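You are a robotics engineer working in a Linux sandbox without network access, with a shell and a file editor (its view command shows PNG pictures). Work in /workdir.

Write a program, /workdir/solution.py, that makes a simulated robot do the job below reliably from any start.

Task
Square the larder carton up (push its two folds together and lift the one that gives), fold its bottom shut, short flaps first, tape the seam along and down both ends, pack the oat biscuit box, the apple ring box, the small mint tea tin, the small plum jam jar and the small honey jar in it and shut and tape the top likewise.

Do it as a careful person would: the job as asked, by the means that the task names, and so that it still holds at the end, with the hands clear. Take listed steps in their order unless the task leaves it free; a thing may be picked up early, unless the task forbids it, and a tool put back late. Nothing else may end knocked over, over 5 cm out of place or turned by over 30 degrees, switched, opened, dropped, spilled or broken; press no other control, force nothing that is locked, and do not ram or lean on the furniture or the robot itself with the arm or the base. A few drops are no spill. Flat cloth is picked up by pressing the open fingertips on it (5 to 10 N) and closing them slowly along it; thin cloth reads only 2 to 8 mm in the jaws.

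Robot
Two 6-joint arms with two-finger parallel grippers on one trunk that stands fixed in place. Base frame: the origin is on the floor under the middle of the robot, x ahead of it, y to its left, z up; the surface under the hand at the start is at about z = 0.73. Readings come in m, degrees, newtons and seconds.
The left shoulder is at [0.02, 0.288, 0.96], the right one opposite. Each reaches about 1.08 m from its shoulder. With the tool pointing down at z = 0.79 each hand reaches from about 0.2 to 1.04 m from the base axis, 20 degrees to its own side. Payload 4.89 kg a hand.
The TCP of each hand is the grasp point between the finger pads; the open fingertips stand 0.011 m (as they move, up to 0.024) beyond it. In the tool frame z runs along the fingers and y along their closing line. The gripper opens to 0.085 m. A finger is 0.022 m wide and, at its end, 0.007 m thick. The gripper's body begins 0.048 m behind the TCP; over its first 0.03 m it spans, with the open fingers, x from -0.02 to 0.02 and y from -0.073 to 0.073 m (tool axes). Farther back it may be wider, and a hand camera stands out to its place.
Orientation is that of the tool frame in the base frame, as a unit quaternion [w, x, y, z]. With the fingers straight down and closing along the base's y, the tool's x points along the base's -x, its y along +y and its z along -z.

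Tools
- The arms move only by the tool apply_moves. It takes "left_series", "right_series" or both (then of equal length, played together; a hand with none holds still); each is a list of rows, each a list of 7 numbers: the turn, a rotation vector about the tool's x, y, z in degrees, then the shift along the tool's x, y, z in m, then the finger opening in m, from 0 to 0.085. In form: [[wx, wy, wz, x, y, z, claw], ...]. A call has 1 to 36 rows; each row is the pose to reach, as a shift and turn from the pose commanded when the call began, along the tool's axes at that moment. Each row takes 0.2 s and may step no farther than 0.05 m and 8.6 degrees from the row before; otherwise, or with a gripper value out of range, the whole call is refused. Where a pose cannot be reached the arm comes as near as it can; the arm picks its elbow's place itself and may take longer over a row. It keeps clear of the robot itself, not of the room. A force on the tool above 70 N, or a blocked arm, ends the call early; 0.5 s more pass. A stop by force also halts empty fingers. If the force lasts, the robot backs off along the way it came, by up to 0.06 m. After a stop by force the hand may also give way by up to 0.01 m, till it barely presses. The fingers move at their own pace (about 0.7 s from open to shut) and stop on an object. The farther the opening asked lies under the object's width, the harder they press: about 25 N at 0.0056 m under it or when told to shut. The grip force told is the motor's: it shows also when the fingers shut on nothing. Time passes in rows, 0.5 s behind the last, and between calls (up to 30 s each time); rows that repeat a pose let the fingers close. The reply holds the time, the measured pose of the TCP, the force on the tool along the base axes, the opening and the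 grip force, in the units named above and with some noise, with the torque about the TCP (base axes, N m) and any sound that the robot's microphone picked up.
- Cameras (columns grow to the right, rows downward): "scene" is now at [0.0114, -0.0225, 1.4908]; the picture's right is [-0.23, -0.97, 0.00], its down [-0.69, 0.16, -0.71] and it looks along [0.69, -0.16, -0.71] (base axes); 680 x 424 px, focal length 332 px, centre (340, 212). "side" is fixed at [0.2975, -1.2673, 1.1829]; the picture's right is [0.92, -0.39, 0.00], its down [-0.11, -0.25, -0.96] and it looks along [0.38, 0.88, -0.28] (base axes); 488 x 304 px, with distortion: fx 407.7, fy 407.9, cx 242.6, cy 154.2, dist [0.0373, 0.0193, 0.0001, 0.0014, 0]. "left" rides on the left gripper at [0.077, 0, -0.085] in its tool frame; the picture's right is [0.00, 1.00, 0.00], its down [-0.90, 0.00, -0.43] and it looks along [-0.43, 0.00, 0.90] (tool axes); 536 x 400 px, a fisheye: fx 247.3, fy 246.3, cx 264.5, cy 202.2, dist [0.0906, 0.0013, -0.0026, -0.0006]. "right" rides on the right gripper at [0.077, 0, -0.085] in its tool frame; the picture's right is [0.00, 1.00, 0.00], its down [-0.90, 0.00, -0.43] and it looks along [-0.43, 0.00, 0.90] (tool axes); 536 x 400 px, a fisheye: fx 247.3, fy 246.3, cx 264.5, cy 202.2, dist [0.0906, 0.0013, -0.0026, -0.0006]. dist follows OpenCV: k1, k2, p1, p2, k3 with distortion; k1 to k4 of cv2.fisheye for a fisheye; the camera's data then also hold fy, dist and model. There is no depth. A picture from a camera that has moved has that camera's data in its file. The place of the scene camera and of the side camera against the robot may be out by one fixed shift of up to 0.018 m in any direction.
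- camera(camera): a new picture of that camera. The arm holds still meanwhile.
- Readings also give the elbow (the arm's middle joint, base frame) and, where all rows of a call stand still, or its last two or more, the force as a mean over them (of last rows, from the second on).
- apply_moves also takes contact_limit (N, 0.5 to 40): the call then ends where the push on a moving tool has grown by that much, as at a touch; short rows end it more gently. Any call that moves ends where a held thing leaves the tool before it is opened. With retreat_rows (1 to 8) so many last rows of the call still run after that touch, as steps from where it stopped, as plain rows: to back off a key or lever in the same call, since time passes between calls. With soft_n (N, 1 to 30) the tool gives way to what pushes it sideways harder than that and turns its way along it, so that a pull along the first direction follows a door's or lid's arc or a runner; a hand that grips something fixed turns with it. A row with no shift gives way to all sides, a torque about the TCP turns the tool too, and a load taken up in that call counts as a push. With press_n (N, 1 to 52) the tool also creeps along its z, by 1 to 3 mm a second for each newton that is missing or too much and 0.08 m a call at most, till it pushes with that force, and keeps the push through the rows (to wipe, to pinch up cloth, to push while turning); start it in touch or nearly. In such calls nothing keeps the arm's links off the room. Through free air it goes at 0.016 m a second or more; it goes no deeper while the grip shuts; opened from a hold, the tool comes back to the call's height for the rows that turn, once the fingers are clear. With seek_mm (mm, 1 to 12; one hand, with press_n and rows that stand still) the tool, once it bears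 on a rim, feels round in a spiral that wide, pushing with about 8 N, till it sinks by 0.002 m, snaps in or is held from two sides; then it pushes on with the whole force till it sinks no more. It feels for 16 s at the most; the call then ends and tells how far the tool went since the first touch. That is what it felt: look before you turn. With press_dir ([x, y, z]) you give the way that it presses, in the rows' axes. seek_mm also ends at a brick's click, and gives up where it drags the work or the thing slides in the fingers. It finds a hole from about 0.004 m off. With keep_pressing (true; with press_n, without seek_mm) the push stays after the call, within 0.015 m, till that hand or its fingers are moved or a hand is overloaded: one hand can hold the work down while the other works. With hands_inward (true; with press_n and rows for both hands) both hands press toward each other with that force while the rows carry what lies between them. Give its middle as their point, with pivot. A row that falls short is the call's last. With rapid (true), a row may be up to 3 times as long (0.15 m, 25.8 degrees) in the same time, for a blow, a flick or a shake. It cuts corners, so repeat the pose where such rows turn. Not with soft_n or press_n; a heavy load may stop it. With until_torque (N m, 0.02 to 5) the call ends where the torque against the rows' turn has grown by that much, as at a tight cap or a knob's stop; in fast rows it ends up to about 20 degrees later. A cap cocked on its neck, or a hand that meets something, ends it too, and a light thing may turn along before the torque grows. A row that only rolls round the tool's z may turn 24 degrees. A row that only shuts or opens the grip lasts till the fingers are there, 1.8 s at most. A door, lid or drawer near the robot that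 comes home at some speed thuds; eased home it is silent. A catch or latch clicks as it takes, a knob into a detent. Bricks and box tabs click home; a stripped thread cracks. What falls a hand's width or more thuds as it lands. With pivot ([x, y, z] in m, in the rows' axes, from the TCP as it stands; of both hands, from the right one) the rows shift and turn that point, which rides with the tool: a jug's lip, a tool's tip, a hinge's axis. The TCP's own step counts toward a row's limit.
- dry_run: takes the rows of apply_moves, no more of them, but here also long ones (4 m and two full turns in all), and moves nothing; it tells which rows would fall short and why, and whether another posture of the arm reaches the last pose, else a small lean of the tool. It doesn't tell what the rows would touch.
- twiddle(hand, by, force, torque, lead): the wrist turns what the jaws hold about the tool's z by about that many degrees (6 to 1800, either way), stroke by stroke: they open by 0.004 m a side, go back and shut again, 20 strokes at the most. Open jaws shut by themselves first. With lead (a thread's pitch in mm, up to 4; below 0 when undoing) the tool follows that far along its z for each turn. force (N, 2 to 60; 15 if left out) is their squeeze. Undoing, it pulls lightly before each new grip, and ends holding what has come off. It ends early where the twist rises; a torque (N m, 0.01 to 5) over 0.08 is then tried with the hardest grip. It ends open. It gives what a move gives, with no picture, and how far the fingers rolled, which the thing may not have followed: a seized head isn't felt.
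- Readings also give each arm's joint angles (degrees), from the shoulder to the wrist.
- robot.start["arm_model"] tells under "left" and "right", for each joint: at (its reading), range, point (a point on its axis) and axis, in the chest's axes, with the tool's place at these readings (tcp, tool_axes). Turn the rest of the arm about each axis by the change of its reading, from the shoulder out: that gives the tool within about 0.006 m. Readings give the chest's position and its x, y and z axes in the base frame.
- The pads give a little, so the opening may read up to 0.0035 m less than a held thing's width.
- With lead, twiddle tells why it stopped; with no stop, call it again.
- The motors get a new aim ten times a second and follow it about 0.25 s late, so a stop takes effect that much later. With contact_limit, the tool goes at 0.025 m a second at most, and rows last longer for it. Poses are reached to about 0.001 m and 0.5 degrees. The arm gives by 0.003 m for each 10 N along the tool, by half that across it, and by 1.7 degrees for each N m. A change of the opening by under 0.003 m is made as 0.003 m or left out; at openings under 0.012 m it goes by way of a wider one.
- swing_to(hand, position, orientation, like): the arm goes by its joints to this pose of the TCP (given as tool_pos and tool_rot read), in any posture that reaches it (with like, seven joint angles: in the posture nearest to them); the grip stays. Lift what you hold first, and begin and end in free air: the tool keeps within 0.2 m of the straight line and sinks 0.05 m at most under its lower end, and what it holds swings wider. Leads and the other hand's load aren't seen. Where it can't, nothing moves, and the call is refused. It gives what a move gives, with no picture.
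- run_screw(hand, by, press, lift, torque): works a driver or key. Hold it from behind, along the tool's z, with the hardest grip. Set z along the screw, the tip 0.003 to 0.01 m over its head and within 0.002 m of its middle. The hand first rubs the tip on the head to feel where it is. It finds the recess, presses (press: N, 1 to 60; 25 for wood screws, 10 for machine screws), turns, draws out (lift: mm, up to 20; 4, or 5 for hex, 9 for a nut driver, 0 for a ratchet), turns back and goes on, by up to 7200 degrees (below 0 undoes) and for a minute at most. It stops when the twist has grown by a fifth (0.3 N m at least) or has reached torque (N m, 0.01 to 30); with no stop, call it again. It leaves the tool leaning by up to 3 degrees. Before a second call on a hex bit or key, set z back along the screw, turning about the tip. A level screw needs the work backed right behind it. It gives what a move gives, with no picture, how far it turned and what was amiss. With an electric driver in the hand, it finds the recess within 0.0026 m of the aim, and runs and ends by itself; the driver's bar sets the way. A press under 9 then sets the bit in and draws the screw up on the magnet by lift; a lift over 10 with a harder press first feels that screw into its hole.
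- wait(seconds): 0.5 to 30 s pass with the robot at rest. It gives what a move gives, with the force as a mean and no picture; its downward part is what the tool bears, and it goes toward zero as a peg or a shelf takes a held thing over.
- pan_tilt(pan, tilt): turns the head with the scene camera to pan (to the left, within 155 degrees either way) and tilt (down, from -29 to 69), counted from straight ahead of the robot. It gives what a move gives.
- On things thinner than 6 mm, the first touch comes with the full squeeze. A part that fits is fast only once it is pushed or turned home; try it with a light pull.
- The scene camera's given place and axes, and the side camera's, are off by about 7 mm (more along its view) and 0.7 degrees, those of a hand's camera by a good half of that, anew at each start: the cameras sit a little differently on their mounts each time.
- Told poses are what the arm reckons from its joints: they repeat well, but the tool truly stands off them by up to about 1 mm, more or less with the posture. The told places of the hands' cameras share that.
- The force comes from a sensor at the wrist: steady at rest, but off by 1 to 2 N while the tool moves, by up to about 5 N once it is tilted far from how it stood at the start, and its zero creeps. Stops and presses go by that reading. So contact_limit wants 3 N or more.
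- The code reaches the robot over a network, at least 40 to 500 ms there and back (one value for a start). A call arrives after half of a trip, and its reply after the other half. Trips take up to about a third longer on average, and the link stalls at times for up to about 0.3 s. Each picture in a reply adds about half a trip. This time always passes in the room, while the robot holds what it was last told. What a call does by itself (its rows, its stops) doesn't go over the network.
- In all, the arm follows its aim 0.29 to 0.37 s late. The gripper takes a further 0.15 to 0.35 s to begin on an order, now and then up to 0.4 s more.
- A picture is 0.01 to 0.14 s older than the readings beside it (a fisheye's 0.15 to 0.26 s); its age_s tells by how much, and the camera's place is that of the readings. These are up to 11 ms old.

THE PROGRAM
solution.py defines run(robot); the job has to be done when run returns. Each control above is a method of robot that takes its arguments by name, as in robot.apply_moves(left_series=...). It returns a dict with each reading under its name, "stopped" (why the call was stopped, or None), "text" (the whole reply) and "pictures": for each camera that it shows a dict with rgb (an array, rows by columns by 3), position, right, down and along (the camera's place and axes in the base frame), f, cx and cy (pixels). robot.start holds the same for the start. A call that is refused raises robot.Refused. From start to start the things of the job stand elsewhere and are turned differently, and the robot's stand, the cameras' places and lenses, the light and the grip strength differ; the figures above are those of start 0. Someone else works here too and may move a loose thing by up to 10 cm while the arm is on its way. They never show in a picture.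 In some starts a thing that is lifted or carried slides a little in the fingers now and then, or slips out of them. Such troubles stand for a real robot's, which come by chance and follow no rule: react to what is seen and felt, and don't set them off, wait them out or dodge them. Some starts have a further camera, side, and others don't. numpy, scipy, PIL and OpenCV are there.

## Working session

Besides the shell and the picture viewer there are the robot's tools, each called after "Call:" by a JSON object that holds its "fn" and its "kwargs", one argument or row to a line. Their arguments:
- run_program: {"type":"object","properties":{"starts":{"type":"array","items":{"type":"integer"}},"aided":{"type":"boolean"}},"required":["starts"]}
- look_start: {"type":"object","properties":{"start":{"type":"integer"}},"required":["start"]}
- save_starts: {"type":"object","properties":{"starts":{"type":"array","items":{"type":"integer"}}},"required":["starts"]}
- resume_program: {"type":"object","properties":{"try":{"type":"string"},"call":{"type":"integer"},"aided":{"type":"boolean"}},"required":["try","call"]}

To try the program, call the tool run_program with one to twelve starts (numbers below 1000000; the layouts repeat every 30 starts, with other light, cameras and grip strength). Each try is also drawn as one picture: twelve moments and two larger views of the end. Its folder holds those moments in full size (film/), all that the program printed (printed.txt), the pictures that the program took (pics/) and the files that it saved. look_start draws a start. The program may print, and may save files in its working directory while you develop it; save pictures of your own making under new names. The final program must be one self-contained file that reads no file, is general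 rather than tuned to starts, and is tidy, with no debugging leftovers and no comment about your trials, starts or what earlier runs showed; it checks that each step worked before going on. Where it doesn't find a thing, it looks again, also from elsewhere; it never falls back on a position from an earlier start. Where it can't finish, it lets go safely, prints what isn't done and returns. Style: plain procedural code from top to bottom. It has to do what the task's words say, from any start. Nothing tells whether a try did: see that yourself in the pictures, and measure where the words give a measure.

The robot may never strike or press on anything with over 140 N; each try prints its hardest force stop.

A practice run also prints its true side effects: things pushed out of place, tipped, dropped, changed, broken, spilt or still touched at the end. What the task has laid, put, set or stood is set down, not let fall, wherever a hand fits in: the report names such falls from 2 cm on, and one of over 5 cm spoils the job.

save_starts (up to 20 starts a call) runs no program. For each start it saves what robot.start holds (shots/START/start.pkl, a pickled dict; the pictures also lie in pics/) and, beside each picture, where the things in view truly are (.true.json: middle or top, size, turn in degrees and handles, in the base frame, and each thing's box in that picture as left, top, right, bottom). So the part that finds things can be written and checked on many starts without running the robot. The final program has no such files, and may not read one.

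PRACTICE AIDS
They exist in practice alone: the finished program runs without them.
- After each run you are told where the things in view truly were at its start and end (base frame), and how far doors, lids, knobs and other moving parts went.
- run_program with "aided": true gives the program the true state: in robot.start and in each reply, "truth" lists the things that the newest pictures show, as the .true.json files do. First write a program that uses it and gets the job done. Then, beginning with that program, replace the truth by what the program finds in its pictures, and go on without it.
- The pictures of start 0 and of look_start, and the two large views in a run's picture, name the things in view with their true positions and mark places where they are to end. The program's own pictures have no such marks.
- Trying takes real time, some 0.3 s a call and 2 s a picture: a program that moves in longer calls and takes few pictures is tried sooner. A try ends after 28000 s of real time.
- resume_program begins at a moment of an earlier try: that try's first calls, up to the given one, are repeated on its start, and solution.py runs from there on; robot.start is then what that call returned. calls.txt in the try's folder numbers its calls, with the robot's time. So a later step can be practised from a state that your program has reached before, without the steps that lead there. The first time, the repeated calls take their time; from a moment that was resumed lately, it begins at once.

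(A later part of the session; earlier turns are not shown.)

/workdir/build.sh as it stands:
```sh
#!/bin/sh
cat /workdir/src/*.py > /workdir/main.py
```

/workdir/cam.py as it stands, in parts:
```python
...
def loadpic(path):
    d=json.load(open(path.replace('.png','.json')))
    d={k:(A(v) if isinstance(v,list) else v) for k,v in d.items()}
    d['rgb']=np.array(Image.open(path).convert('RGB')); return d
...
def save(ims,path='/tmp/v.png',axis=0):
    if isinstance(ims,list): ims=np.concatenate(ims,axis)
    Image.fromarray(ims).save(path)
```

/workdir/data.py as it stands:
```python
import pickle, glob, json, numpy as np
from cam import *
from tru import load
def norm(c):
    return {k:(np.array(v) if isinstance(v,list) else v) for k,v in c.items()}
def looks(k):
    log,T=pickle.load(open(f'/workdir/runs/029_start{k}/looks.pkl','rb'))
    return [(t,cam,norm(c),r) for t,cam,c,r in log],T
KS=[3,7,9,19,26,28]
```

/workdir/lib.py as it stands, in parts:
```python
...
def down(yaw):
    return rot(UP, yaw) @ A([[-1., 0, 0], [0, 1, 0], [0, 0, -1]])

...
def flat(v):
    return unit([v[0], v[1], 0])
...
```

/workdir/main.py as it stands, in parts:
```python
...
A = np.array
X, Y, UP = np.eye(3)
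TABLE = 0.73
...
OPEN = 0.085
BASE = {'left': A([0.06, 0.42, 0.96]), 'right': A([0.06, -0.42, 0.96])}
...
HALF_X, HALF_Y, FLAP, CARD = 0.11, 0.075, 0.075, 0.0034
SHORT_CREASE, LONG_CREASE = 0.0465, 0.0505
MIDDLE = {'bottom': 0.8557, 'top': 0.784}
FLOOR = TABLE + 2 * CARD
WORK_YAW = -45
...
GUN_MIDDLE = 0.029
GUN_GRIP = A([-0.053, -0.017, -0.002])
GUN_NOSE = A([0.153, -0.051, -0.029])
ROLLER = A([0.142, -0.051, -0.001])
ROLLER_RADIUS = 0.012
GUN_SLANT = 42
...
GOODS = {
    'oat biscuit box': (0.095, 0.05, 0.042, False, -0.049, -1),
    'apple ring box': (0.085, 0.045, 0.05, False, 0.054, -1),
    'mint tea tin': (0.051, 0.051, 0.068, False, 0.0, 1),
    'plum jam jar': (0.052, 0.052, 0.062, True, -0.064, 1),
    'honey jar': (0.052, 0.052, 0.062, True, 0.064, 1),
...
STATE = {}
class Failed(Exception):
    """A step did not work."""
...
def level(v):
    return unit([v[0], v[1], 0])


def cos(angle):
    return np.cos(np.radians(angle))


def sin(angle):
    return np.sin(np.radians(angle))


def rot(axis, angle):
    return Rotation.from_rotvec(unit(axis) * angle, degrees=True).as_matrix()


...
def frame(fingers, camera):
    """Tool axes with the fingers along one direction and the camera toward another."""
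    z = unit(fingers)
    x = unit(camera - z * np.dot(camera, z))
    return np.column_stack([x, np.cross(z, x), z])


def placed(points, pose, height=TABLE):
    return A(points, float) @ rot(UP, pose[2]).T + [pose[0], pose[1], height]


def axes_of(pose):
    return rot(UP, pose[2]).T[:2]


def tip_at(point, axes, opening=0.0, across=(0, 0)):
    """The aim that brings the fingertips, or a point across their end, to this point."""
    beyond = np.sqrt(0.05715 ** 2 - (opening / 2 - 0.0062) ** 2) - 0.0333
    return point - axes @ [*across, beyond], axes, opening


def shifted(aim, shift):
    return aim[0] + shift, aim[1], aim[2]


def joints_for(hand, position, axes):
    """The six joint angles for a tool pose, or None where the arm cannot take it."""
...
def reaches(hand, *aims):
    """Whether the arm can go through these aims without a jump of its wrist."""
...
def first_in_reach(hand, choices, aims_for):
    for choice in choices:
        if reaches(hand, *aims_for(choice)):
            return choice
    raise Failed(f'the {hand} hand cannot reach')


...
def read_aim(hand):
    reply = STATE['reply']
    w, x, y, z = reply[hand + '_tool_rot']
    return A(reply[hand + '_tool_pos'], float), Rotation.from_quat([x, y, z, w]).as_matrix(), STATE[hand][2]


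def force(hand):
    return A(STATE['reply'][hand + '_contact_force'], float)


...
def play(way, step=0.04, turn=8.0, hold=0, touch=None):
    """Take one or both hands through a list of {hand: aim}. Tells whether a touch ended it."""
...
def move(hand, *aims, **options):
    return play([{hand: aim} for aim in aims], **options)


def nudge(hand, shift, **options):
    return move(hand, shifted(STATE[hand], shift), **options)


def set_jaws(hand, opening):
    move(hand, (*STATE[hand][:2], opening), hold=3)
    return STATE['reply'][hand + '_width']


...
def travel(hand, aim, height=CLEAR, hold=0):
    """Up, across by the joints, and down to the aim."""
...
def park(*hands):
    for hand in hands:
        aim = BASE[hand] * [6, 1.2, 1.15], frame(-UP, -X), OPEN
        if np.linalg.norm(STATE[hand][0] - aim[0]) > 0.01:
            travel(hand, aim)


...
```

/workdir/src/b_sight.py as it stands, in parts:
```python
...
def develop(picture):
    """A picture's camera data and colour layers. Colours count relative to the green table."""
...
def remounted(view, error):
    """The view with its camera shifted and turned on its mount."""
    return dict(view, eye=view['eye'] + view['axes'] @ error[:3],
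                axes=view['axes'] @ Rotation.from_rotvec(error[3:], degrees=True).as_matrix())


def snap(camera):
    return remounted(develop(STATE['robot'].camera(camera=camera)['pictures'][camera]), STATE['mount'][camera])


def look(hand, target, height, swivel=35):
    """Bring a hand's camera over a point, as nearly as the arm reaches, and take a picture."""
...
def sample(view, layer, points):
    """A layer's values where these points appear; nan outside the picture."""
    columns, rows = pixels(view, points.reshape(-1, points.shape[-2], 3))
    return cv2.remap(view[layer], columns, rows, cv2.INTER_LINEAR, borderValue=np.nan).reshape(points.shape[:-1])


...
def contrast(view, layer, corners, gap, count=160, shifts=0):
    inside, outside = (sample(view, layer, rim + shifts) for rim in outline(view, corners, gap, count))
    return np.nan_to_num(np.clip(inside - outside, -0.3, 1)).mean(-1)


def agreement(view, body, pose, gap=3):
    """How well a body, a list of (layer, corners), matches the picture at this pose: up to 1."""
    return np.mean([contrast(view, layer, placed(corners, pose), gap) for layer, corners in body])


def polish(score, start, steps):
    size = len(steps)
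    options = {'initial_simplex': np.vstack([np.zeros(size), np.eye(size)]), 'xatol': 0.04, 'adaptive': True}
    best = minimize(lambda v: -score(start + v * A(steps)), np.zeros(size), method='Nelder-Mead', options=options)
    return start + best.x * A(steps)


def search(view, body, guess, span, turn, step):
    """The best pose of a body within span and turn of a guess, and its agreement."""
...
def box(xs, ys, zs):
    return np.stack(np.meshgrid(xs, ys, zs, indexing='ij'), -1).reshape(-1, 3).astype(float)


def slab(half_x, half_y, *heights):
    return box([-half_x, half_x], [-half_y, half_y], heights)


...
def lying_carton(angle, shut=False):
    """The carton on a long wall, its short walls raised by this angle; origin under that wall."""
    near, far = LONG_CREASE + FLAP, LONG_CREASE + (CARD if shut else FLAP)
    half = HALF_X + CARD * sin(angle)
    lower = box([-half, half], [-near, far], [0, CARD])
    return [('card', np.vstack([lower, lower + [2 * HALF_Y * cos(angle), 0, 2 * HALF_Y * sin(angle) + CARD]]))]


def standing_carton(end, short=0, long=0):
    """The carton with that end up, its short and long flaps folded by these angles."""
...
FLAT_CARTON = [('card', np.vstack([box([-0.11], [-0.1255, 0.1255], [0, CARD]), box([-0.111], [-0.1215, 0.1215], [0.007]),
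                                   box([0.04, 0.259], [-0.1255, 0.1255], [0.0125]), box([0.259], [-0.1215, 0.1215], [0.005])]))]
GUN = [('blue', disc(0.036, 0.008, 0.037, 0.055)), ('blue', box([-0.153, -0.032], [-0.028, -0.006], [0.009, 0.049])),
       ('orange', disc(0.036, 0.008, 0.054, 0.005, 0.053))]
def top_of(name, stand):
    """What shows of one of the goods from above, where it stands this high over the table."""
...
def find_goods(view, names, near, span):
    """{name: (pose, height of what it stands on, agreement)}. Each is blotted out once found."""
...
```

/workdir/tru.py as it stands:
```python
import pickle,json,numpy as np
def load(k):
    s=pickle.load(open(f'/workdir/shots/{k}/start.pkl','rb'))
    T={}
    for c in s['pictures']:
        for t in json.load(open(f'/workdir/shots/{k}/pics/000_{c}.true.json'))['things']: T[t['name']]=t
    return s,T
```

```bash
cd /workdir && cat > src/c_find.py <<'EOF'
# ---------------------------------------------------------------- finding things

def scene_views():
    """Pictures from the head with the arms out of the way: as it stands, then turned aside."""
    park('left', 'right')
    yield snap('scene')
    for pan in (-35, 10, -15):
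        STATE['robot'].pan_tilt(pan=pan, tilt=45)
        yield snap('scene')


def find_on_table(name, body, yaw, turn):
    for view in scene_views():
        poses = [search(view, body, [0.8, y, yaw], 0.3, turn, 0.012) for y in (-0.6, -0.1)]
        pose, score = max(poses, key=lambda found: found[1])
        if score > 0.55:
            return pose
    raise Failed(f'the {name} is not to be seen')


def find_carton(body):
    """Look at the carton from above, expecting this shape near where it last was."""
    top = body[0][1][:, 2].max()
    for swivel in (35, -80, 150):
        middle = placed(body[0][1].mean(0) * [1, 1, 0], STATE['carton'], TABLE + top)
        view = look('right', middle, 0.34 - 0.45 * top, swivel)
        pose, score = search(view, body, STATE['carton'], 0.12, 24, 0.008)
        note('carton', pose, score, view=view, body=body)
        if score > 0.45:
            moved = np.linalg.norm(pose[:2] - STATE['carton'][:2])
            STATE['carton'] = pose
            if moved < 0.05:
                return pose, view
    raise Failed('the carton is not as expected')


def calibrate():
    """Find how the right camera sits on its mount from three views of the flat carton."""
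    for _ in range(3):
        guess = find_on_table('flat carton', FLAT_CARTON, -90, 90)
        STATE['mount']['right'] = np.zeros(6)
        views = [look('right', placed([0.074, 0, 0], guess), height, swivel) for swivel, height in ((175, 0.38), (-80, 0.36), (35, 0.31))]
        singly = [search(view, FLAT_CARTON, guess, 0.04, 6, 0.008) for view in views]
        fit = np.append(np.mean([pose for pose, _ in singly], 0), np.zeros(6))

        def together(v, gap):
            return [agreement(remounted(view, v[3:]), FLAT_CARTON, v[:3], gap) for view in views]
        for gap in (8, 4, 2):
            fit = polish(lambda v: sum(together(v, gap)), fit, gap * A([7e-4, 7e-4, 0.2] + [7e-4] * 3 + [0.13] * 3))
        note('calibration', fit[:3], fit[3:6] * 1000, fit[6:], together(fit, 3), [s for _, s in singly])
        if all(score > max(0.35, 0.85 * alone) for score, (_, alone) in zip(together(fit, 3), singly)) and np.abs(fit[3:6]).max() < 0.02:
            STATE['carton'], STATE['mount']['right'] = fit[:3], fit[3:]
            STATE['scene shift'] = STATE['scene shift'] + np.append(fit[:2] - guess[:2], 0)
            return
    raise Failed('the views of the flat carton do not agree')


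def table_map(view):
    """Points on the table's plane, and which of them are bare table, leaflet and red goods."""
    grid = box(np.arange(0.3, 1.3, 0.01), np.arange(-0.9, 0.7, 0.01), [TABLE]).reshape(100, 160, 3)
    bare, white = (sample(view, layer, grid) > 0.5 for layer in ('table', 'white'))
    _, labels, sizes, _ = cv2.connectedComponentsWithStats(cv2.erode(bare.astype(np.uint8), np.ones((2, 2))))
    top = np.zeros(bare.shape, np.uint8)
    cv2.fillConvexPoly(top, cv2.convexHull(cv2.findNonZero((labels == 1 + sizes[1:, 4].argmax()).astype(np.uint8))), 1)
    top = top > 0
    leaflet = cv2.morphologyEx((white & top).astype(np.uint8), cv2.MORPH_CLOSE, np.ones((5, 5)))
    leaflet = cv2.morphologyEx(leaflet, cv2.MORPH_OPEN, np.ones((7, 7))) > 0
    red = (sample(view, 'red', grid + UP * 0.06) > 0.5) & top
    return {'grid': grid, 'top': top, 'bare': bare & top, 'leaflet': leaflet, 'red': red}


def distance_to(mask, points):
    """How far these points are from the marked part of the table's map."""
    distances = cv2.distanceTransform((~mask).astype(np.uint8), cv2.DIST_L2, 5) * 0.01
    cells = np.clip(np.round((points[..., :2] - [0.3, -0.9]) / 0.01), 0, A(mask.shape) - 1).astype(int)
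    return distances[cells[..., 0], cells[..., 1]]


def choose_work_place(table, flat):
    """A place for the standing carton: on the table, clear of other things, near both arms."""
    local = (table['grid'] - [*flat[:2], 0]) @ rot(UP, flat[2])
    carton = (np.abs(local[..., 0] - 0.074) < 0.21) & (np.abs(local[..., 1]) < 0.15) & table['top']
    spots = table['grid'][table['bare'] | carton]
    foot = spots[:, None] + placed(box([-0.115, 0, 0.115], [-0.08, 0, 0.08], [0]), [0, 0, WORK_YAW], 0)
    tall = spots[:, None] + placed([[0.26, 0.03, 0], [0.115, 0.14, 0], [-0.115, 0.14, 0]], [0, 0, WORK_YAW], 0)
    short_of = [3 * (0.02 - distance_to(~table['top'], foot)), 3 * (0.02 - distance_to(table['leaflet'], tall)),
                0.07 - distance_to(table['top'] & ~table['bare'] & ~carton, foot)]
    cost = np.linalg.norm(spots[:, :2] - [0.7, -0.1], axis=1) + 4 * sum(np.maximum(0, lack).max(1) for lack in short_of)
    return np.append(spots[cost.argmin(), :2], WORK_YAW)


EOF
sed -i "s/    return remounted(develop(STATE\['robot'\].camera(camera=camera)\['pictures'\]\[camera\]), STATE\['mount'\]\[camera\])/    view = remounted(develop(STATE['robot'].camera(camera=camera)['pictures'][camera]), STATE['mount'][camera])\n    return dict(view, eye=view['eye'] + STATE['scene shift']) if camera == 'scene' else view/" src/b_sight.py
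cat > src/d_carton.py <<'EOF'
# ---------------------------------------------------------------- squaring, standing, turning over

def square_up(push):
    """Stop the left fold, push the right one with this force, lift it, and bend the walls past upright."""
    pose, _ = find_carton(FLAT_CARTON)
    ex, ey = axes_of(pose)
    folds = {'left': placed([-0.111, -0.025, 0], pose), 'right': placed([0.259, -0.025, 0], pose)}
    inward = {'left': ex, 'right': -ex}
    leans = {}

    def finger(hand, point, tilt):
        side = np.dot(inward[hand], ex)
        axes = rot(ex, leans[hand]) @ rot(ey, -side * tilt) @ frame(-UP, -ey)
        return tip_at(point, axes, 0, (0.011 * min(1, leans[hand] / 5), -0.007 * side))

    def trial(hand, lean):
        leans[hand] = lean
        if hand == 'left':
            return [finger(hand, folds[hand] + 0.02 * ex + 0.02 * UP, 10)]
        return [finger(hand, folds[hand] + 0.015 * ex + 0.02 * UP, 20), finger(hand, folds[hand] - 0.03 * ex + 0.14 * UP, -3)]

    for hand, tilt, gap in (('right', 20, 0.004), ('left', 10, 0.0005)):
        first_in_reach(hand, range(0, 40, 3), lambda lean: trial(hand, lean))
        travel(hand, finger(hand, folds[hand] - 0.013 * inward[hand] + 0.1 * UP, tilt), 0.95)
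        nudge(hand, -0.09 * UP)
        if not nudge(hand, -0.02 * UP, step=0.002, touch=4):
            raise Failed('the table is not felt beside the carton')
        nudge(hand, gap * UP)
    nudge('left', 0.013 * ex, step=0.004)
    unloaded = force('right')
    if not nudge('right', -0.035 * ex, step=0.002, touch=6):
        raise Failed('the folds are not felt')
    stop = folds['left'] + STATE['left'][0] - finger('left', folds['left'], 10)[0]
    fold = folds['right'] + STATE['right'][0] - finger('right', folds['right'], 20)[0]

    def along(angle):
        return cos(angle) * ex + sin(angle) * UP

    def both(angle, squeeze):
        tilt = np.interp(angle, [35, 85], [10, 42])
        slide = np.interp(angle, [15, 72], [0, 0.07]) * ex
        share = np.interp(angle, [20, 60], [0.5, 0])
        hinge = fold - 2 * HALF_Y * along(2) + slide
        return {'left': finger('left', stop + slide + share * squeeze * ex + 0.014 * (sin(tilt) - sin(10)) * UP, tilt),
                'right': finger('right', hinge + (2 * HALF_Y - (1 - share) * squeeze) * along(angle), np.interp(angle, [20, 75], [20, -8]))}

    angle, squeeze = 2, 0.024
    play([both(angle, squeeze)], step=0.003, hold=2)
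    for goal, wanted in ((2, push), (14, push), (26, 14), (48, 12), (70, 14), (92, 16), (104, 12), (118, 6)):
        felt = np.dot(force('right') - unloaded, along(angle))
        note('square', angle, squeeze, felt, force('left'))
        if angle >= 26 and felt < 2:
            raise Failed('the fold did not come up')
        eased = squeeze + (wanted - felt) * np.interp(goal, [20, 70], [0.00085, 0.0005])
        way = [both(*pair) for pair in zip(np.linspace(angle, goal, 8)[1:], np.linspace(squeeze, eased, 8)[1:])]
        play(way if goal <= 92 else [{'right': row['right']} for row in way], step=0.006, hold=2)
        angle, squeeze = goal, eased
        if goal == 92:
            nudge('left', 0.05 * UP - 0.04 * ex)
            park('left')
    nudge('right', 0.045 * along(220), step=0.002, touch=8)
    move('right', *[both(angle, 0)['right'] for angle in np.linspace(132, 66, 12)], step=0.008)
    nudge('right', 0.03 * ex + 0.05 * UP)
    STATE['carton'] = np.append(pose[:2] + 0.055 * ex[:2], pose[2])


def find_lying(shut):
    """The lying carton's pose and the angle of its short walls."""
    pose, view = find_carton(lying_carton(88, shut))
    fit = np.append(pose, 88)
    if not shut:
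        fit = polish(lambda v: agreement(view, lying_carton(v[3]), v[:3], 2), fit, [0.002, 0.002, 0.5, 3])
    note('lying', fit)
    return fit[:3], fit[3]


def stand_up(end):
    """Pinch the upper flap that points at the robot, let the carton hang from it, and set it down."""
    pose, angle = find_lying(end == 'top')
    ey = axes_of(pose)[1]
    middle = A([HALF_Y * cos(angle), 0, HALF_Y + CARD])
    corners = lying_carton(angle, end == 'top')[0][1] - middle
    pinch = A([HALF_Y * cos(angle), 0.03 - LONG_CREASE - FLAP, HALF_Y + CARD / 2])
    start = placed(middle + pinch, pose)

    def hanging(share, yaw, over, gap):
        turn = rot(UP, yaw) @ rot(X, -90 * share)
        height = TABLE + gap - ((corners - pinch) @ turn.T)[:, 2].min()
        return A([*over[:2], height]), turn @ rot(X, -10 * (1 - share)) @ frame(Y, X), 0.0

    ready = start, hanging(0, pose[2], start, 0)[1], 0.05
    travel('right', shifted(ready, 0.02 * UP - 0.09 * ey))
    move('right', shifted(ready, -0.06 * ey), ready, step=0.015, hold=1)
    width = set_jaws('right', 0)
    note('pinch', width, force('right'))
    STATE['laden'] = ['right']
    way = [hanging(share, pose[2], start, 0.04) for share in np.linspace(0, 1, 16)]
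    offset = rot(X, -90) @ pinch
    centre = start - rot(UP, pose[2]) @ offset
    final = WORK_YAW - 180
    way += [hanging(1, yaw, centre + rot(UP, yaw) @ offset, 0.04) for yaw in np.linspace(pose[2], final, 20)]
    goal = placed(offset, [*STATE['work'][:2], final])
    move('right', *way, hanging(1, final, goal, 0.04), hanging(1, final, goal, 0.01), step=0.02, hold=1)
    note('hanging', force('right'))
    if not nudge('right', -0.02 * UP, step=0.002, touch=4):
        raise Failed('the carton was not felt to stand')
    STATE['laden'] = []
    set_jaws('right', 0.03)
    nudge('right', 0.07 * UP)
    STATE['carton'] = STATE['work']


def tip_over():
    """Clamp the end walls between both hands and lay the carton down, its open end toward the right arm."""
    pose, _ = find_carton(standing_carton('bottom', 90, 90))
    ex, ey = axes_of(pose)
    pivot = A([0, -0.02, MIDDLE['bottom'] - TABLE])
    corners = standing_carton('bottom', 90, 90)[0][1] - pivot

    def clamp(share, gap, lift, lean):
        height = lift - (corners @ rot(X, -90 * share).T)[:, 2].min()
        centre = placed([0, np.interp(share, [0, 1], [pivot[1], 0.036]), height], pose)
        turning = rot(ex, 55 - 90 * share) @ frame(cos(40) * ex - sin(40) * UP, UP)
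        still = rot(ex, lean) @ frame(-sin(28) * ex - cos(28) * UP, ex)
        return {'left': tip_at(centre - (HALF_X + CARD + gap) * ex, turning, 0.05, (0.011, 0)),
                'right': tip_at(centre + (HALF_X + CARD + gap) * ex, still, 0, (-0.011, 0))}

    lean = first_in_reach('right', range(0, 70, 5), lambda a: [clamp(share, 0.03, 0.02, a)['right'] for share in (0, 0.4, 1)])
    for hand in ('right', 'left'):
        travel(hand, clamp(0, 0.03, 0.02, lean)[hand])
    play([clamp(0, 0.01, 0, lean)], step=0.01, hold=2)
    unloaded = {hand: force(hand) for hand in BASE}
    gap = -0.004
    for _ in range(3):
        play([clamp(0, gap, 0, lean)], step=0.002, hold=2)
        squeeze = np.dot(force('right') - unloaded['right'] - force('left') + unloaded['left'], ex) / 2
        note('clamp', gap, squeeze)
        if squeeze > 6:
            break
        gap -= 0.002
    else:
        raise Failed('the end walls are not felt')
    play([clamp(share, gap, 0.012, lean) for share in np.linspace(0, 1, 24)], step=0.008, hold=1)
    note('turned', force('left'), force('right'))
    play([clamp(1, gap, 0, lean), clamp(1, 0.004, 0, lean)], step=0.002)
    play([clamp(1, 0.03, 0.02, lean)], step=0.01)
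    park('left')
    STATE['carton'] = np.append(pose[:2] + 0.036 * ey[:2], pose[2])


# ---------------------------------------------------------------- folding the flaps

def expect_push(hand, unloaded, low, high, what):
    push = (force(hand) - unloaded)[2]
    note(what, push, force(hand))
    if not low < push < high:
        raise Failed(f'{what}: the push is {push:.0f} N')
    return push


def flap_edge(angle, resistance):
    """Where a fingertip rides on a flap's edge, inward and up from the crease, pressing enough not to slip."""
    reach = np.interp(angle, [50, 90], [FLAP, FLAP - 0.006])
    push = min(3 * resistance, resistance / max(sin(angle), 0.01))
    return reach * sin(angle) - CARD / 2 * cos(angle), FLAP * cos(angle) + CARD * sin(angle) - 0.00036 * push


def fold_short_flaps(pose, end):
    """Press each one in by its edge and well past flat, so that it stays more than half shut."""
    ex, ey = axes_of(pose)
    for side in (1, -1):
        def on_edge(angle, lean, up=0.0):
            inward, height = flap_edge(angle, 3.8)
            point = placed([side * (HALF_X - inward), 0, SHORT_CREASE + height + up], pose, MIDDLE[end])
            return tip_at(point, rot(ey, -lean) @ frame(-UP, -ex))

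        lean = first_in_reach('right', range(0, 30, 3), lambda a: [on_edge(0, a, 0.02)])
        travel('right', on_edge(0, lean, 0.02), MIDDLE[end] + 0.2, hold=1)
        unloaded = force('right')
        move('right', on_edge(0, lean, 0.008), on_edge(0, lean), step=0.003, hold=2)
        expect_push('right', unloaded, 3, 30, 'edge of a short flap')
        move('right', *[on_edge(angle, lean * min(1, (90 - angle) / 45)) for angle in np.linspace(0, 90, 25)],
             on_edge(90, 0, -0.024), step=0.005, hold=15)
        expect_push('right', unloaded, 1.5, 25, 'short flap')
        move('right', on_edge(90, 0, 0.03), on_edge(90, 0, 0.1), step=0.015)


def fold_long_flaps(pose, end):
    """The right hand keeps both short flaps down until the left has a long flap over them."""
    ex, ey = axes_of(pose)
    keeper = tip_at(placed([0, -0.03, LONG_CREASE - 0.008], pose, MIDDLE[end]), frame(-UP, -ey), OPEN)
    travel('right', shifted(keeper, 0.1 * UP), MIDDLE[end] + 0.2, hold=2)
    unloaded = force('right')
    move('right', keeper, step=0.012, hold=2)
    expect_push('right', unloaded, 3, 25, 'short flaps held')
    for side in (1, -1):
        def on_edge(angle, lean, up=0.0):
            inward, height = flap_edge(angle, 5.3)
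            point = placed([-0.085, side * (HALF_Y - inward), LONG_CREASE + height + up], pose, MIDDLE[end])
            axes = frame(sin(lean) * ex - cos(lean) * UP, -ey)
            return tip_at(point, axes, 0, (0, -0.007 * np.sign(axes[2, 1])))

        lean = first_in_reach('left', range(35, 60, 4), lambda a: [on_edge(0, a, 0.02), on_edge(90, a)])
        if side == 1:
            travel('left', shifted(on_edge(0, lean, 0.03), -0.04 * ex))
        move('left', on_edge(0, lean, 0.02), step=0.02, hold=1)
        unloaded = force('left')
        move('left', on_edge(0, lean, 0.008), on_edge(0, lean), step=0.003, hold=2)
        expect_push('left', unloaded, 3, 30, 'edge of a long flap')
        move('left', *[on_edge(angle, lean) for angle in np.linspace(0, 52, 18)], step=0.004, hold=2)
        expect_push('left', unloaded, 2, 25, 'long flap half shut')
        if side == 1:
            move('right', shifted(keeper, 0.11 * UP - 0.005 * ey), shifted(keeper, 0.14 * UP + 0.05 * ex - 0.1 * ey), step=0.02)
        move('left', *[on_edge(angle, lean) for angle in np.linspace(52, 91, 12)], step=0.005, hold=8)
        expect_push('left', unloaded, 2, 30, 'long flap shut')
        move('left', *[on_edge(angle, lean) for angle in np.linspace(90, 45, 6)], on_edge(45, lean, 0.05), step=0.012)
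    park('left')


def fold_flaps(end):
    pose, _ = find_carton(standing_carton(end))
    fold_short_flaps(pose, end)
    pose, _ = find_carton(standing_carton(end, 66))
    fold_long_flaps(pose, end)


EOF
cat > src/e_tape.py <<'EOF'
# ---------------------------------------------------------------- taping

def tool_in_gun(slant):
    return frame([sin(slant), 0, -cos(slant)], X)


def find_gun():
    guess = STATE['gun']
    for swivel in (20, -80, 150, 35):
        view = look('right', placed([0, 0, 0.05], guess), 0.27, swivel)
        pose, score = search(view, GUN, guess, 0.12, 40, 0.006)
        note('gun', pose, score, view=view, body=GUN)
        if score > 0.6 and np.linalg.norm(pose[:2] - guess[:2]) < 0.05:
            STATE['gun'] = pose
            return pose
        guess = pose if score > 0.6 else guess
    raise Failed('the tape gun is not to be seen')


def gun_lift(pose, slant, grip):
    """Aims that tip the gun up on its nose, drawing it nearer as far as the reach needs, and lift it."""
    start = placed(grip, pose, TABLE + GUN_MIDDLE)
    home = level(BASE['right'] - start)

    def way(pull):
        aims = []
        for angle in np.linspace(0, 65, 25):
            gun = rot(UP, pose[2]) @ rot(Y, angle)
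            height = TABLE - (gun @ (GUN_NOSE - grip))[2]
            aims.append((A([*start[:2], height]) + home * pull * angle / 65, gun @ tool_in_gun(slant), 0.0))
        hanging = rot(UP, pose[2]) @ rot(Y, 90) @ tool_in_gun(slant)
        spot = BASE['right'] - 0.52 * home
        return aims + [shifted(aims[-1], 0.03 * UP + 0.01 * home), (A([*spot[:2], TABLE + 0.31]), hanging, 0.0)]
    return way(first_in_reach('right', np.arange(0, 0.25, 0.02), way))


def swivel_to(axes):
    """Turn the right hand about the upright to about these axes, the way round that its wrist allows."""
    position, now, opening = STATE['right']
    ahead = np.degrees(np.arctan2(axes[1, 1], axes[0, 1]) - np.arctan2(now[1, 1], now[0, 1])) % 360

    def way(angle):
        return [(position, rot(UP, part) @ now, opening) for part in np.linspace(0, angle, 30)]
    move('right', *way(first_in_reach('right', sorted((ahead, ahead - 360), key=abs), way)))


def take_gun():
    pose = find_gun()
    for twist in (0, 4, -4, 8, -8):
        try:
            way = gun_lift(pose + [0, 0, twist], GUN_SLANT, GUN_GRIP)
            break
        except Failed:
            continue
    else:
        raise Failed('the tape gun is out of reach')
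    grasp = placed(GUN_GRIP, pose, TABLE + GUN_MIDDLE), way[0][1], 0.05
    travel('right', shifted(grasp, -0.07 * grasp[1][:, 2] + 0.02 * UP), 0.95)
    move('right', shifted(grasp, -0.04 * grasp[1][:, 2]), grasp, step=0.01, hold=2)
    width = set_jaws('right', 0)
    note('gun grip', width, force('right'))
    if not 0.015 < width < 0.027:
        raise Failed('the gun\'s handle is not in the jaws')
    STATE['gun'] = pose + [0, 0, twist]
    STATE['laden'] = ['right']
    move('right', *way, step=0.02, hold=2)


def gun_in_hand():
    """The slant of the tool against the gun and the gripped point, from the picture of the roll's hub."""
    view = snap('right')
    position, axes, _ = read_aim('right')

    def score(v, gap):
        gun = axes @ tool_in_gun(v[0]).T
        return np.mean([contrast(view, layer, position + (corners - [0, 0, GUN_MIDDLE] - v[1:]) @ gun.T, gap) for layer, corners in GUN[::2]])
    fit = np.append(GUN_SLANT, GUN_GRIP)
    for gap in (16, 6, 2):
        fit = polish(lambda v: score(v, gap), fit, gap * A([0.2, 4e-4, 2e-4, 4e-4]))
    note('in hand', fit[0], fit[1:] * 1000, score(fit, 3))
    if score(fit, 3) < 0.4:
        raise Failed('the tape gun is not in the hand')
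    return fit[0], fit[1:]


def return_gun():
    way = gun_lift(STATE['gun'], *gun_in_hand())[::-1]
    move('right', (way[0][0], *STATE['right'][1:]), step=0.03)
    swivel_to(way[0][1])
    move('right', *way, step=0.02, hold=1)
    note('gun down', force('right'))
    STATE['laden'] = []
    set_jaws('right', 0.05)
    nudge('right', -0.06 * STATE['right'][1][:, 2] + 0.02 * UP, step=0.02)


def hold_flaps(pose, end):
    """Press both long flaps shut with the left hand's open fingers, near its end of the seam."""
    ex = axes_of(pose)[0]

    def holder(lean, up):
        point = placed([-0.07, 0, LONG_CREASE + CARD + up], pose, MIDDLE[end])
        return tip_at(point, frame(sin(lean) * ex - cos(lean) * UP, UP), 0.056, (-0.011, 0))

    lean = first_in_reach('left', range(40, 60, 3), lambda a: [holder(a, 0.08), holder(a, 0)])
    travel('left', holder(lean, 0.08), hold=1)
    unloaded = force('left')
    move('left', holder(lean, 0), step=0.01)
    move('left', holder(lean, -0.012), step=0.003, hold=2)
    expect_push('left', unloaded, 10, 35, 'long flaps held')


def hold_beside_seam(pose, end):
    """Move the left hand off the seam, onto the carton's far edge, leaning out of the gun's way."""
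    def holder(bearing, up):
        point = placed([-0.055, 0.062, LONG_CREASE + CARD + up], pose, MIDDLE[end])
        toward = rot(UP, pose[2] - bearing) @ X
        axes = frame(sin(48) * toward - cos(48) * UP, np.cross(UP, toward))
        return tip_at(point, axes, 0, (0, -0.007 * np.sign(axes[2, 1])))

    bearing = first_in_reach('left', range(50, 15, -4), lambda a: [holder(a, 0.02), holder(a, 0)])
    nudge('left', 0.02 * UP, step=0.005)
    move('left', holder(bearing, 0.02), step=0.02, hold=2)
    unloaded = force('left')
    move('left', holder(bearing, -0.009), step=0.004, hold=2)
    expect_push('left', unloaded, 12, 40, 'carton held')


def tape_seam(pose, end):
    """Roll one strip up the far end wall, along the seam and down the near end wall, and cut it."""
    ex, ey = axes_of(pose)
    wall = HALF_X + CARD + ROLLER_RADIUS

    def roller(x, z, lean):
        nose = -cos(lean) * UP + sin(lean) * ex
        gun = np.column_stack([nose, np.cross(-ey, nose), -ey])
        return placed([x, 0, LONG_CREASE + CARD + z], pose, MIDDLE[end]) + gun @ (grip - ROLLER), gun @ tool_in_gun(slant), 0.0

    slant, grip = GUN_SLANT, GUN_GRIP
    swivel_to(roller(0, 0, 0)[1])
    slant, grip = gun_in_hand()
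    move('right', roller(wall + 0.02, 0.0, 0), roller(wall + 0.012, -0.06, 0), step=0.03, hold=2)
    unloaded = force('right')
    move('right', roller(wall - 0.02, -0.06, 0), step=0.003, hold=3)
    note('first wall', force('right') - unloaded, force('left'))
    rise = [roller(wall - 0.02 + 0.005 * (cos(angle) - 1), -0.012 + 0.017 * sin(angle), 0) for angle in (0, 30, 60, 90)]
    move('right', *rise, roller(0.085, 0.005, 10), step=0.004, hold=2)
    note('top', force('right') - unloaded, force('left'))
    move('right', roller(0.025, 0.004, 10), step=0.004, hold=2)
    note('top', force('right') - unloaded, force('left'))
    hold_beside_seam(pose, end)
    checkpoint('half', pose=pose, slant=slant, grip=grip, unloaded=unloaded)
    move('right', roller(-0.06, 0.002, 25), roller(-0.105, -0.001, 42), step=0.004, hold=2)
    note('top end', force('right') - unloaded, force('left'))
    corner = [roller(-HALF_X - CARD - 0.001 * sin(angle), -0.002 - 0.01 * angle / 90, 45) for angle in (0, 45, 90)]
    move('right', *corner, step=0.002, hold=2)
    note('corner', force('right') - unloaded, force('left'))
    move('right', roller(-wall + 0.012, -0.06, 45), step=0.004, hold=2)
    note('last wall', force('right') - unloaded, force('left'))
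    for lean in (38, 31, 24):
        move('right', roller(-wall + 0.012, -0.06, lean), turn=2, hold=2)
        note('cut', lean, force('right') - unloaded, force('left'))
    move('right', roller(-wall - 0.03, -0.06, 30), step=0.005, hold=2)
    note('off', force('right') - unloaded)
    move('right', roller(-wall - 0.035, 0.06, 15), step=0.015, hold=1)
    note('up', force('right') - unloaded)
    nudge('right', -0.15 * ey, step=0.03)
    nudge('left', 0.03 * UP, step=0.01)


def tape(end):
    pose, _ = find_carton(standing_carton(end, 90, 46))
    park('right')
    hold_flaps(pose, end)
    take_gun()
    tape_seam(pose, end)
    park('left')
    return_gun()


EOF
cat > src/f_pack.py <<'EOF'
# ---------------------------------------------------------------- packing

def blocks_around(goods, name):
    """The carton and the other goods as (middle, yaw, half sizes)."""
    carton = STATE['carton']
    blocks = [(placed([0, 0, 0.09], carton), carton[2], A([HALF_X + 0.012, HALF_Y + 0.012, 0.09]))]
    for other, (pose, stand, _) in goods.items():
        if other != name:
            half = A(GOODS[other][:3]) / 2 * ([0.9, 0.9, 1] if GOODS[other][3] else 1)
            blocks.append((placed([0, 0, stand + half[2]], pose), pose[2], half))
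    return blocks


def room(aim, blocks):
    """The least gap between the hand's outermost points and these blocks."""
    half = aim[2] / 2
    points = np.vstack([box([-0.011, 0.011], [-half - 0.011, half + 0.011], [0.015]), box([-0.012, 0.012], [-half - 0.031, half + 0.031], [-0.028]),
                        box([-0.018, 0.018], [-0.07, 0.07], [-0.08]), box([-0.058, 0.06, 0.1], [-0.018, 0.018], [-0.088, -0.115])])
    points = aim[0] + points @ aim[1].T
    return min(np.linalg.norm(np.maximum(np.abs((points - middle) @ rot(UP, yaw)) - sizes, 0), axis=1).min() for middle, yaw, sizes in blocks)


def grasp_of(name, pose, stand, yaw, lean):
    width, height = GOODS[name][1:3]
    axes = frame(-UP, rot(UP, yaw) @ X) @ rot(Y, -lean)
    position, _, _ = tip_at(placed([0, 0, stand + height - 0.018], pose), axes, width)
    return position, axes, width + 0.02


def choose_grasp(hand, name, pose, stand, leans, blocks):
    """The (yaw, lean) with room for the hand and the least lean, or None."""
    length, width, _, is_round = GOODS[name][:4]
    options = []
    for yaw in pose[2] + np.arange(0, 360, 15 if is_round else 90 if length == width else 180):
        for lean in leans:
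            aim = grasp_of(name, pose, stand, yaw, lean)
            if reaches(hand, aim, shifted(aim, 0.08 * UP)) and room(aim, blocks) > 0.004:
                options.append((min(room(aim, blocks), 0.015) - 3e-4 * abs(lean) - 1e-5 * abs(joints_for(hand, *aim[:2])[5]), yaw, lean))
    return max(options)[1:] if options else None


def packing_leans(name):
    """Leans about the jaws' closing line that keep the hand's body inside the end flaps."""
    return (12, 18, 24) if GOODS[name][4] else (-8, -13, -18)


def look_at_goods(names):
    """Poses of the goods still to pack; the first one named must be among them."""
    for swivel in (35, -80, 150):
        view = look('right', placed([0, 0, 0.06], STATE['goods']), 0.26, swivel)
        goods = find_goods(view, names, STATE['goods'], 0.22)
        note('goods', {n: (np.round(g[0], 4).tolist(), g[1], round(float(g[2]), 2)) for n, g in goods.items()})
        if names[0] in goods:
            return goods
    raise Failed(f'the {names[0]} is not to be seen')


def pick(hand, name, goods, leans):
    """Grip one of the goods after a last close look. Gives its foot's place in the tool's axes and the lean."""
    blocks = blocks_around(goods, name)
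    pose, stand, _ = goods[name]
    choice = choose_grasp(hand, name, pose, stand, leans, blocks)
    yaw, lean = choice
    travel(hand, (*shifted(grasp_of(name, pose, stand, yaw, lean), 0.08 * UP)[:2], OPEN), hold=2)
    view = snap(hand)
    seen, score = search(view, top_of(name, stand), pose, 0.012, 0 if GOODS[name][3] else 5, 0.002)
    note('close look', name, seen, seen - pose, score, view=view, body=top_of(name, stand))
    if score < 0.5:
        raise Failed(f'the {name} is no longer where it was')
    if hand == 'right':
        yaw, pose = yaw + (0 if GOODS[name][3] else seen[2] - pose[2]), seen
    grasp = grasp_of(name, pose, stand, yaw, lean)
    move(hand, shifted(grasp, 0.035 * UP), step=0.02)
    if move(hand, grasp, step=0.005, touch=8):
        raise Failed(f'the fingers met something on the way to the {name}')
    width = set_jaws(hand, GOODS[name][1] - 0.008)
    note('grip', width, STATE['reply'][hand + '_grip_force'])
    if abs(width - GOODS[name][1]) > 0.0065:
        raise Failed(f'the {name} is not in the jaws')
    STATE['laden'] = [hand]
    nudge(hand, 0.08 * UP, step=0.015)
    return grasp[1].T @ (placed([0, 0, stand], pose) - grasp[0]), lean


def let_go(hand, name):
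    STATE['laden'] = []
    set_jaws(hand, GOODS[name][1] + 0.006)


def put_in_carton(name, foot, lean):
    """Lower it with the hand tipped toward the middle, so that the knuckles clear the long flaps."""
    pose = STATE['carton']
    ex, ey = axes_of(pose)
    width, height, _, x, side = GOODS[name][1:]
    axes = rot(ex, 13 * side) @ frame(-UP, ex if x <= 0 else -ex) @ rot(Y, -lean)
    y = side * (0.022 + (height - 0.018) * sin(13))
    aim = placed([x, y, width / 2 * sin(13)], pose, FLOOR) - axes @ foot, axes, STATE['right'][2]
    travel('right', shifted(aim, 0.19 * UP), hold=1)
    if move('right', shifted(aim, 0.012 * UP), step=0.006, touch=6):
        raise Failed(f'the {name} met something on the way into the carton')
    nudge('right', side * 0.003 * ey)
    touched = nudge('right', -0.022 * UP, step=0.002, touch=4)
    note('set', name, touched, STATE['right'][0] - aim[0], force('right'))
    if not touched:
        raise Failed(f'the floor was not felt under the {name}')
    let_go('right', name)
    nudge('right', 0.025 * UP, step=0.005)
    move('right', shifted(STATE['right'], 0.02 * UP - side * 0.003 * ey), shifted(STATE['right'], 0.15 * UP - side * 0.003 * ey), step=0.02)


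def bring_nearer(name, goods):
    """Set one of the goods down on bare table where the right hand can take it for packing."""
    table = table_map(next(scene_views()))
    blocks = blocks_around(goods, name)
    pose, stand, _ = goods[name]
    spots = table['grid'][::2, ::2].reshape(-1, 3)
    spots = spots[(distance_to(~table['bare'], spots) > 0.055) & (np.linalg.norm(spots - BASE['right'], axis=1) < 0.95)]
    spots = spots[np.argsort(np.linalg.norm(spots[:, :2] - pose[:2], axis=1))]
    leans = (0, 8, -8, 16, -16, 24, -24, 32, -32)
    for hand in ('left', 'right'):
        choice = choose_grasp(hand, name, pose, stand, leans, blocks)
        for spot, turn in ((spot, turn) for spot in spots[:150] for turn in (0, 45, -45, 90, -90)) if choice else ():
            there = np.append(spot[:2], pose[2] + turn)
            aim = grasp_of(name, there, 0, choice[0] + turn, choice[1])
            if reaches(hand, aim, shifted(aim, 0.1 * UP)) and room(aim, blocks) > 0.015 and all(
                    choose_grasp('right', name, there + [0.01, 0.01, error], 0, packing_leans(name), blocks) for error in (-5, 5)):
                pick(hand, name, goods, leans)
                travel(hand, (aim[0] + 0.02 * UP, aim[1], STATE[hand][2]), 1.0)
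                if not nudge(hand, -0.035 * UP, step=0.002, touch=4):
                    raise Failed(f'the table was not felt under the {name}')
                let_go(hand, name)
                nudge(hand, 0.08 * UP, step=0.015)
                park('left')
                return there
    raise Failed(f'the {name} is out of reach')


def pack(names):
    name = names[0]
    find_carton(standing_carton('top'))
    goods = look_at_goods(names)
    if not choose_grasp('right', name, *goods[name][:2], packing_leans(name), blocks_around(goods, name)):
        spot = bring_nearer(name, goods)
        goods.update(find_goods(look('right', placed([0, 0, 0.06], spot), 0.24), [name], spot, 0.03))
    put_in_carton(name, *pick('right', name, goods, packing_leans(name)))


EOF
cat > src/g_run.py <<'EOF'
# ---------------------------------------------------------------- the job

def survey():
    calibrate()
    STATE['gun'] = find_on_table('tape gun', GUN, 0, 180)
    table = table_map(snap('scene'))
    STATE['work'] = choose_work_place(table, STATE['carton'])
    STATE['goods'] = np.append(table['grid'][table['red']].mean(0)[:2], 0)
    note('survey', STATE['gun'], STATE['work'], STATE['goods'])


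STEPS = [
    ('survey', survey),
    ('square', lambda: square_up(43)),
    ('stand', lambda: stand_up('bottom')),
    ('fold bottom', lambda: fold_flaps('bottom')),
    ('tape bottom', lambda: tape('bottom')),
    ('tip over', tip_over),
    ('stand upright', lambda: stand_up('top')),
    *[('pack ' + name, lambda i=i: pack(list(GOODS)[i:])) for i, name in enumerate(GOODS)],
    ('fold top', lambda: fold_flaps('top')),
    ('tape top', lambda: tape('top')),
    ('park', lambda: park('left', 'right')),
]


def begin(robot):
    STATE.update({'robot': robot, 'reply': robot.start, 'laden': [], 'scene shift': np.zeros(3),
                  'mount': {camera: np.zeros(6) for camera in ('scene', 'left', 'right')}})
    for hand in BASE:
        STATE[hand] = (None, None, OPEN)
        STATE[hand] = read_aim(hand)


def note(*args, **kw):
    pass


def checkpoint(*args, **kw):
    pass
EOF
./build.sh; cat > /tmp/h.py <<'EOF'
import sys,time; sys.path.insert(0,'/workdir')
from data import *
from main import *
co=pickle.load(open('/workdir/coarse.pkl','rb')); ims=[]; W={}
for k in range(30):
    c=loadpic(f'/workdir/shots/{k}/pics/000_scene.png') if k not in KS else looks(k)[0][0][2]
    v=develop(c); t=table_map(v); p=co[k][0]; w=choose_work_place(t,p); W[k]=(w,t)
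    im=np.zeros((100,160,3),np.uint8); im[t['top']]=90; im[t['bare']]=(0,130,0); im[t['leaflet']]=255; im[t['red']]=(255,0,0)
    im=cv2.resize(im,None,fx=2.3,fy=2.3,interpolation=cv2.INTER_NEAREST)
    px=lambda P:((P[:,[1,0]]-[-0.905,0.295])*230).astype(np.int32)
    cv2.polylines(im,[cv2.convexHull(px(placed(slab(.113,.078,0),w)))],True,(255,255,0)); im=im[::-1,::-1].copy()
    cv2.putText(im,f'{k} {w[0]:.2f} {w[1]:.2f} D={np.hypot(w[0]-.06,w[1]-.42):.2f}',(4,222),0,0.5,(255,255,0),1); ims.append(im)
save([np.concatenate(ims[i:i+5],1) for i in range(0,30,5)]); pickle.dump(W,open('/workdir/work.pkl','wb'))
EOF
python /tmp/h.py
```

```text
(no output)
```

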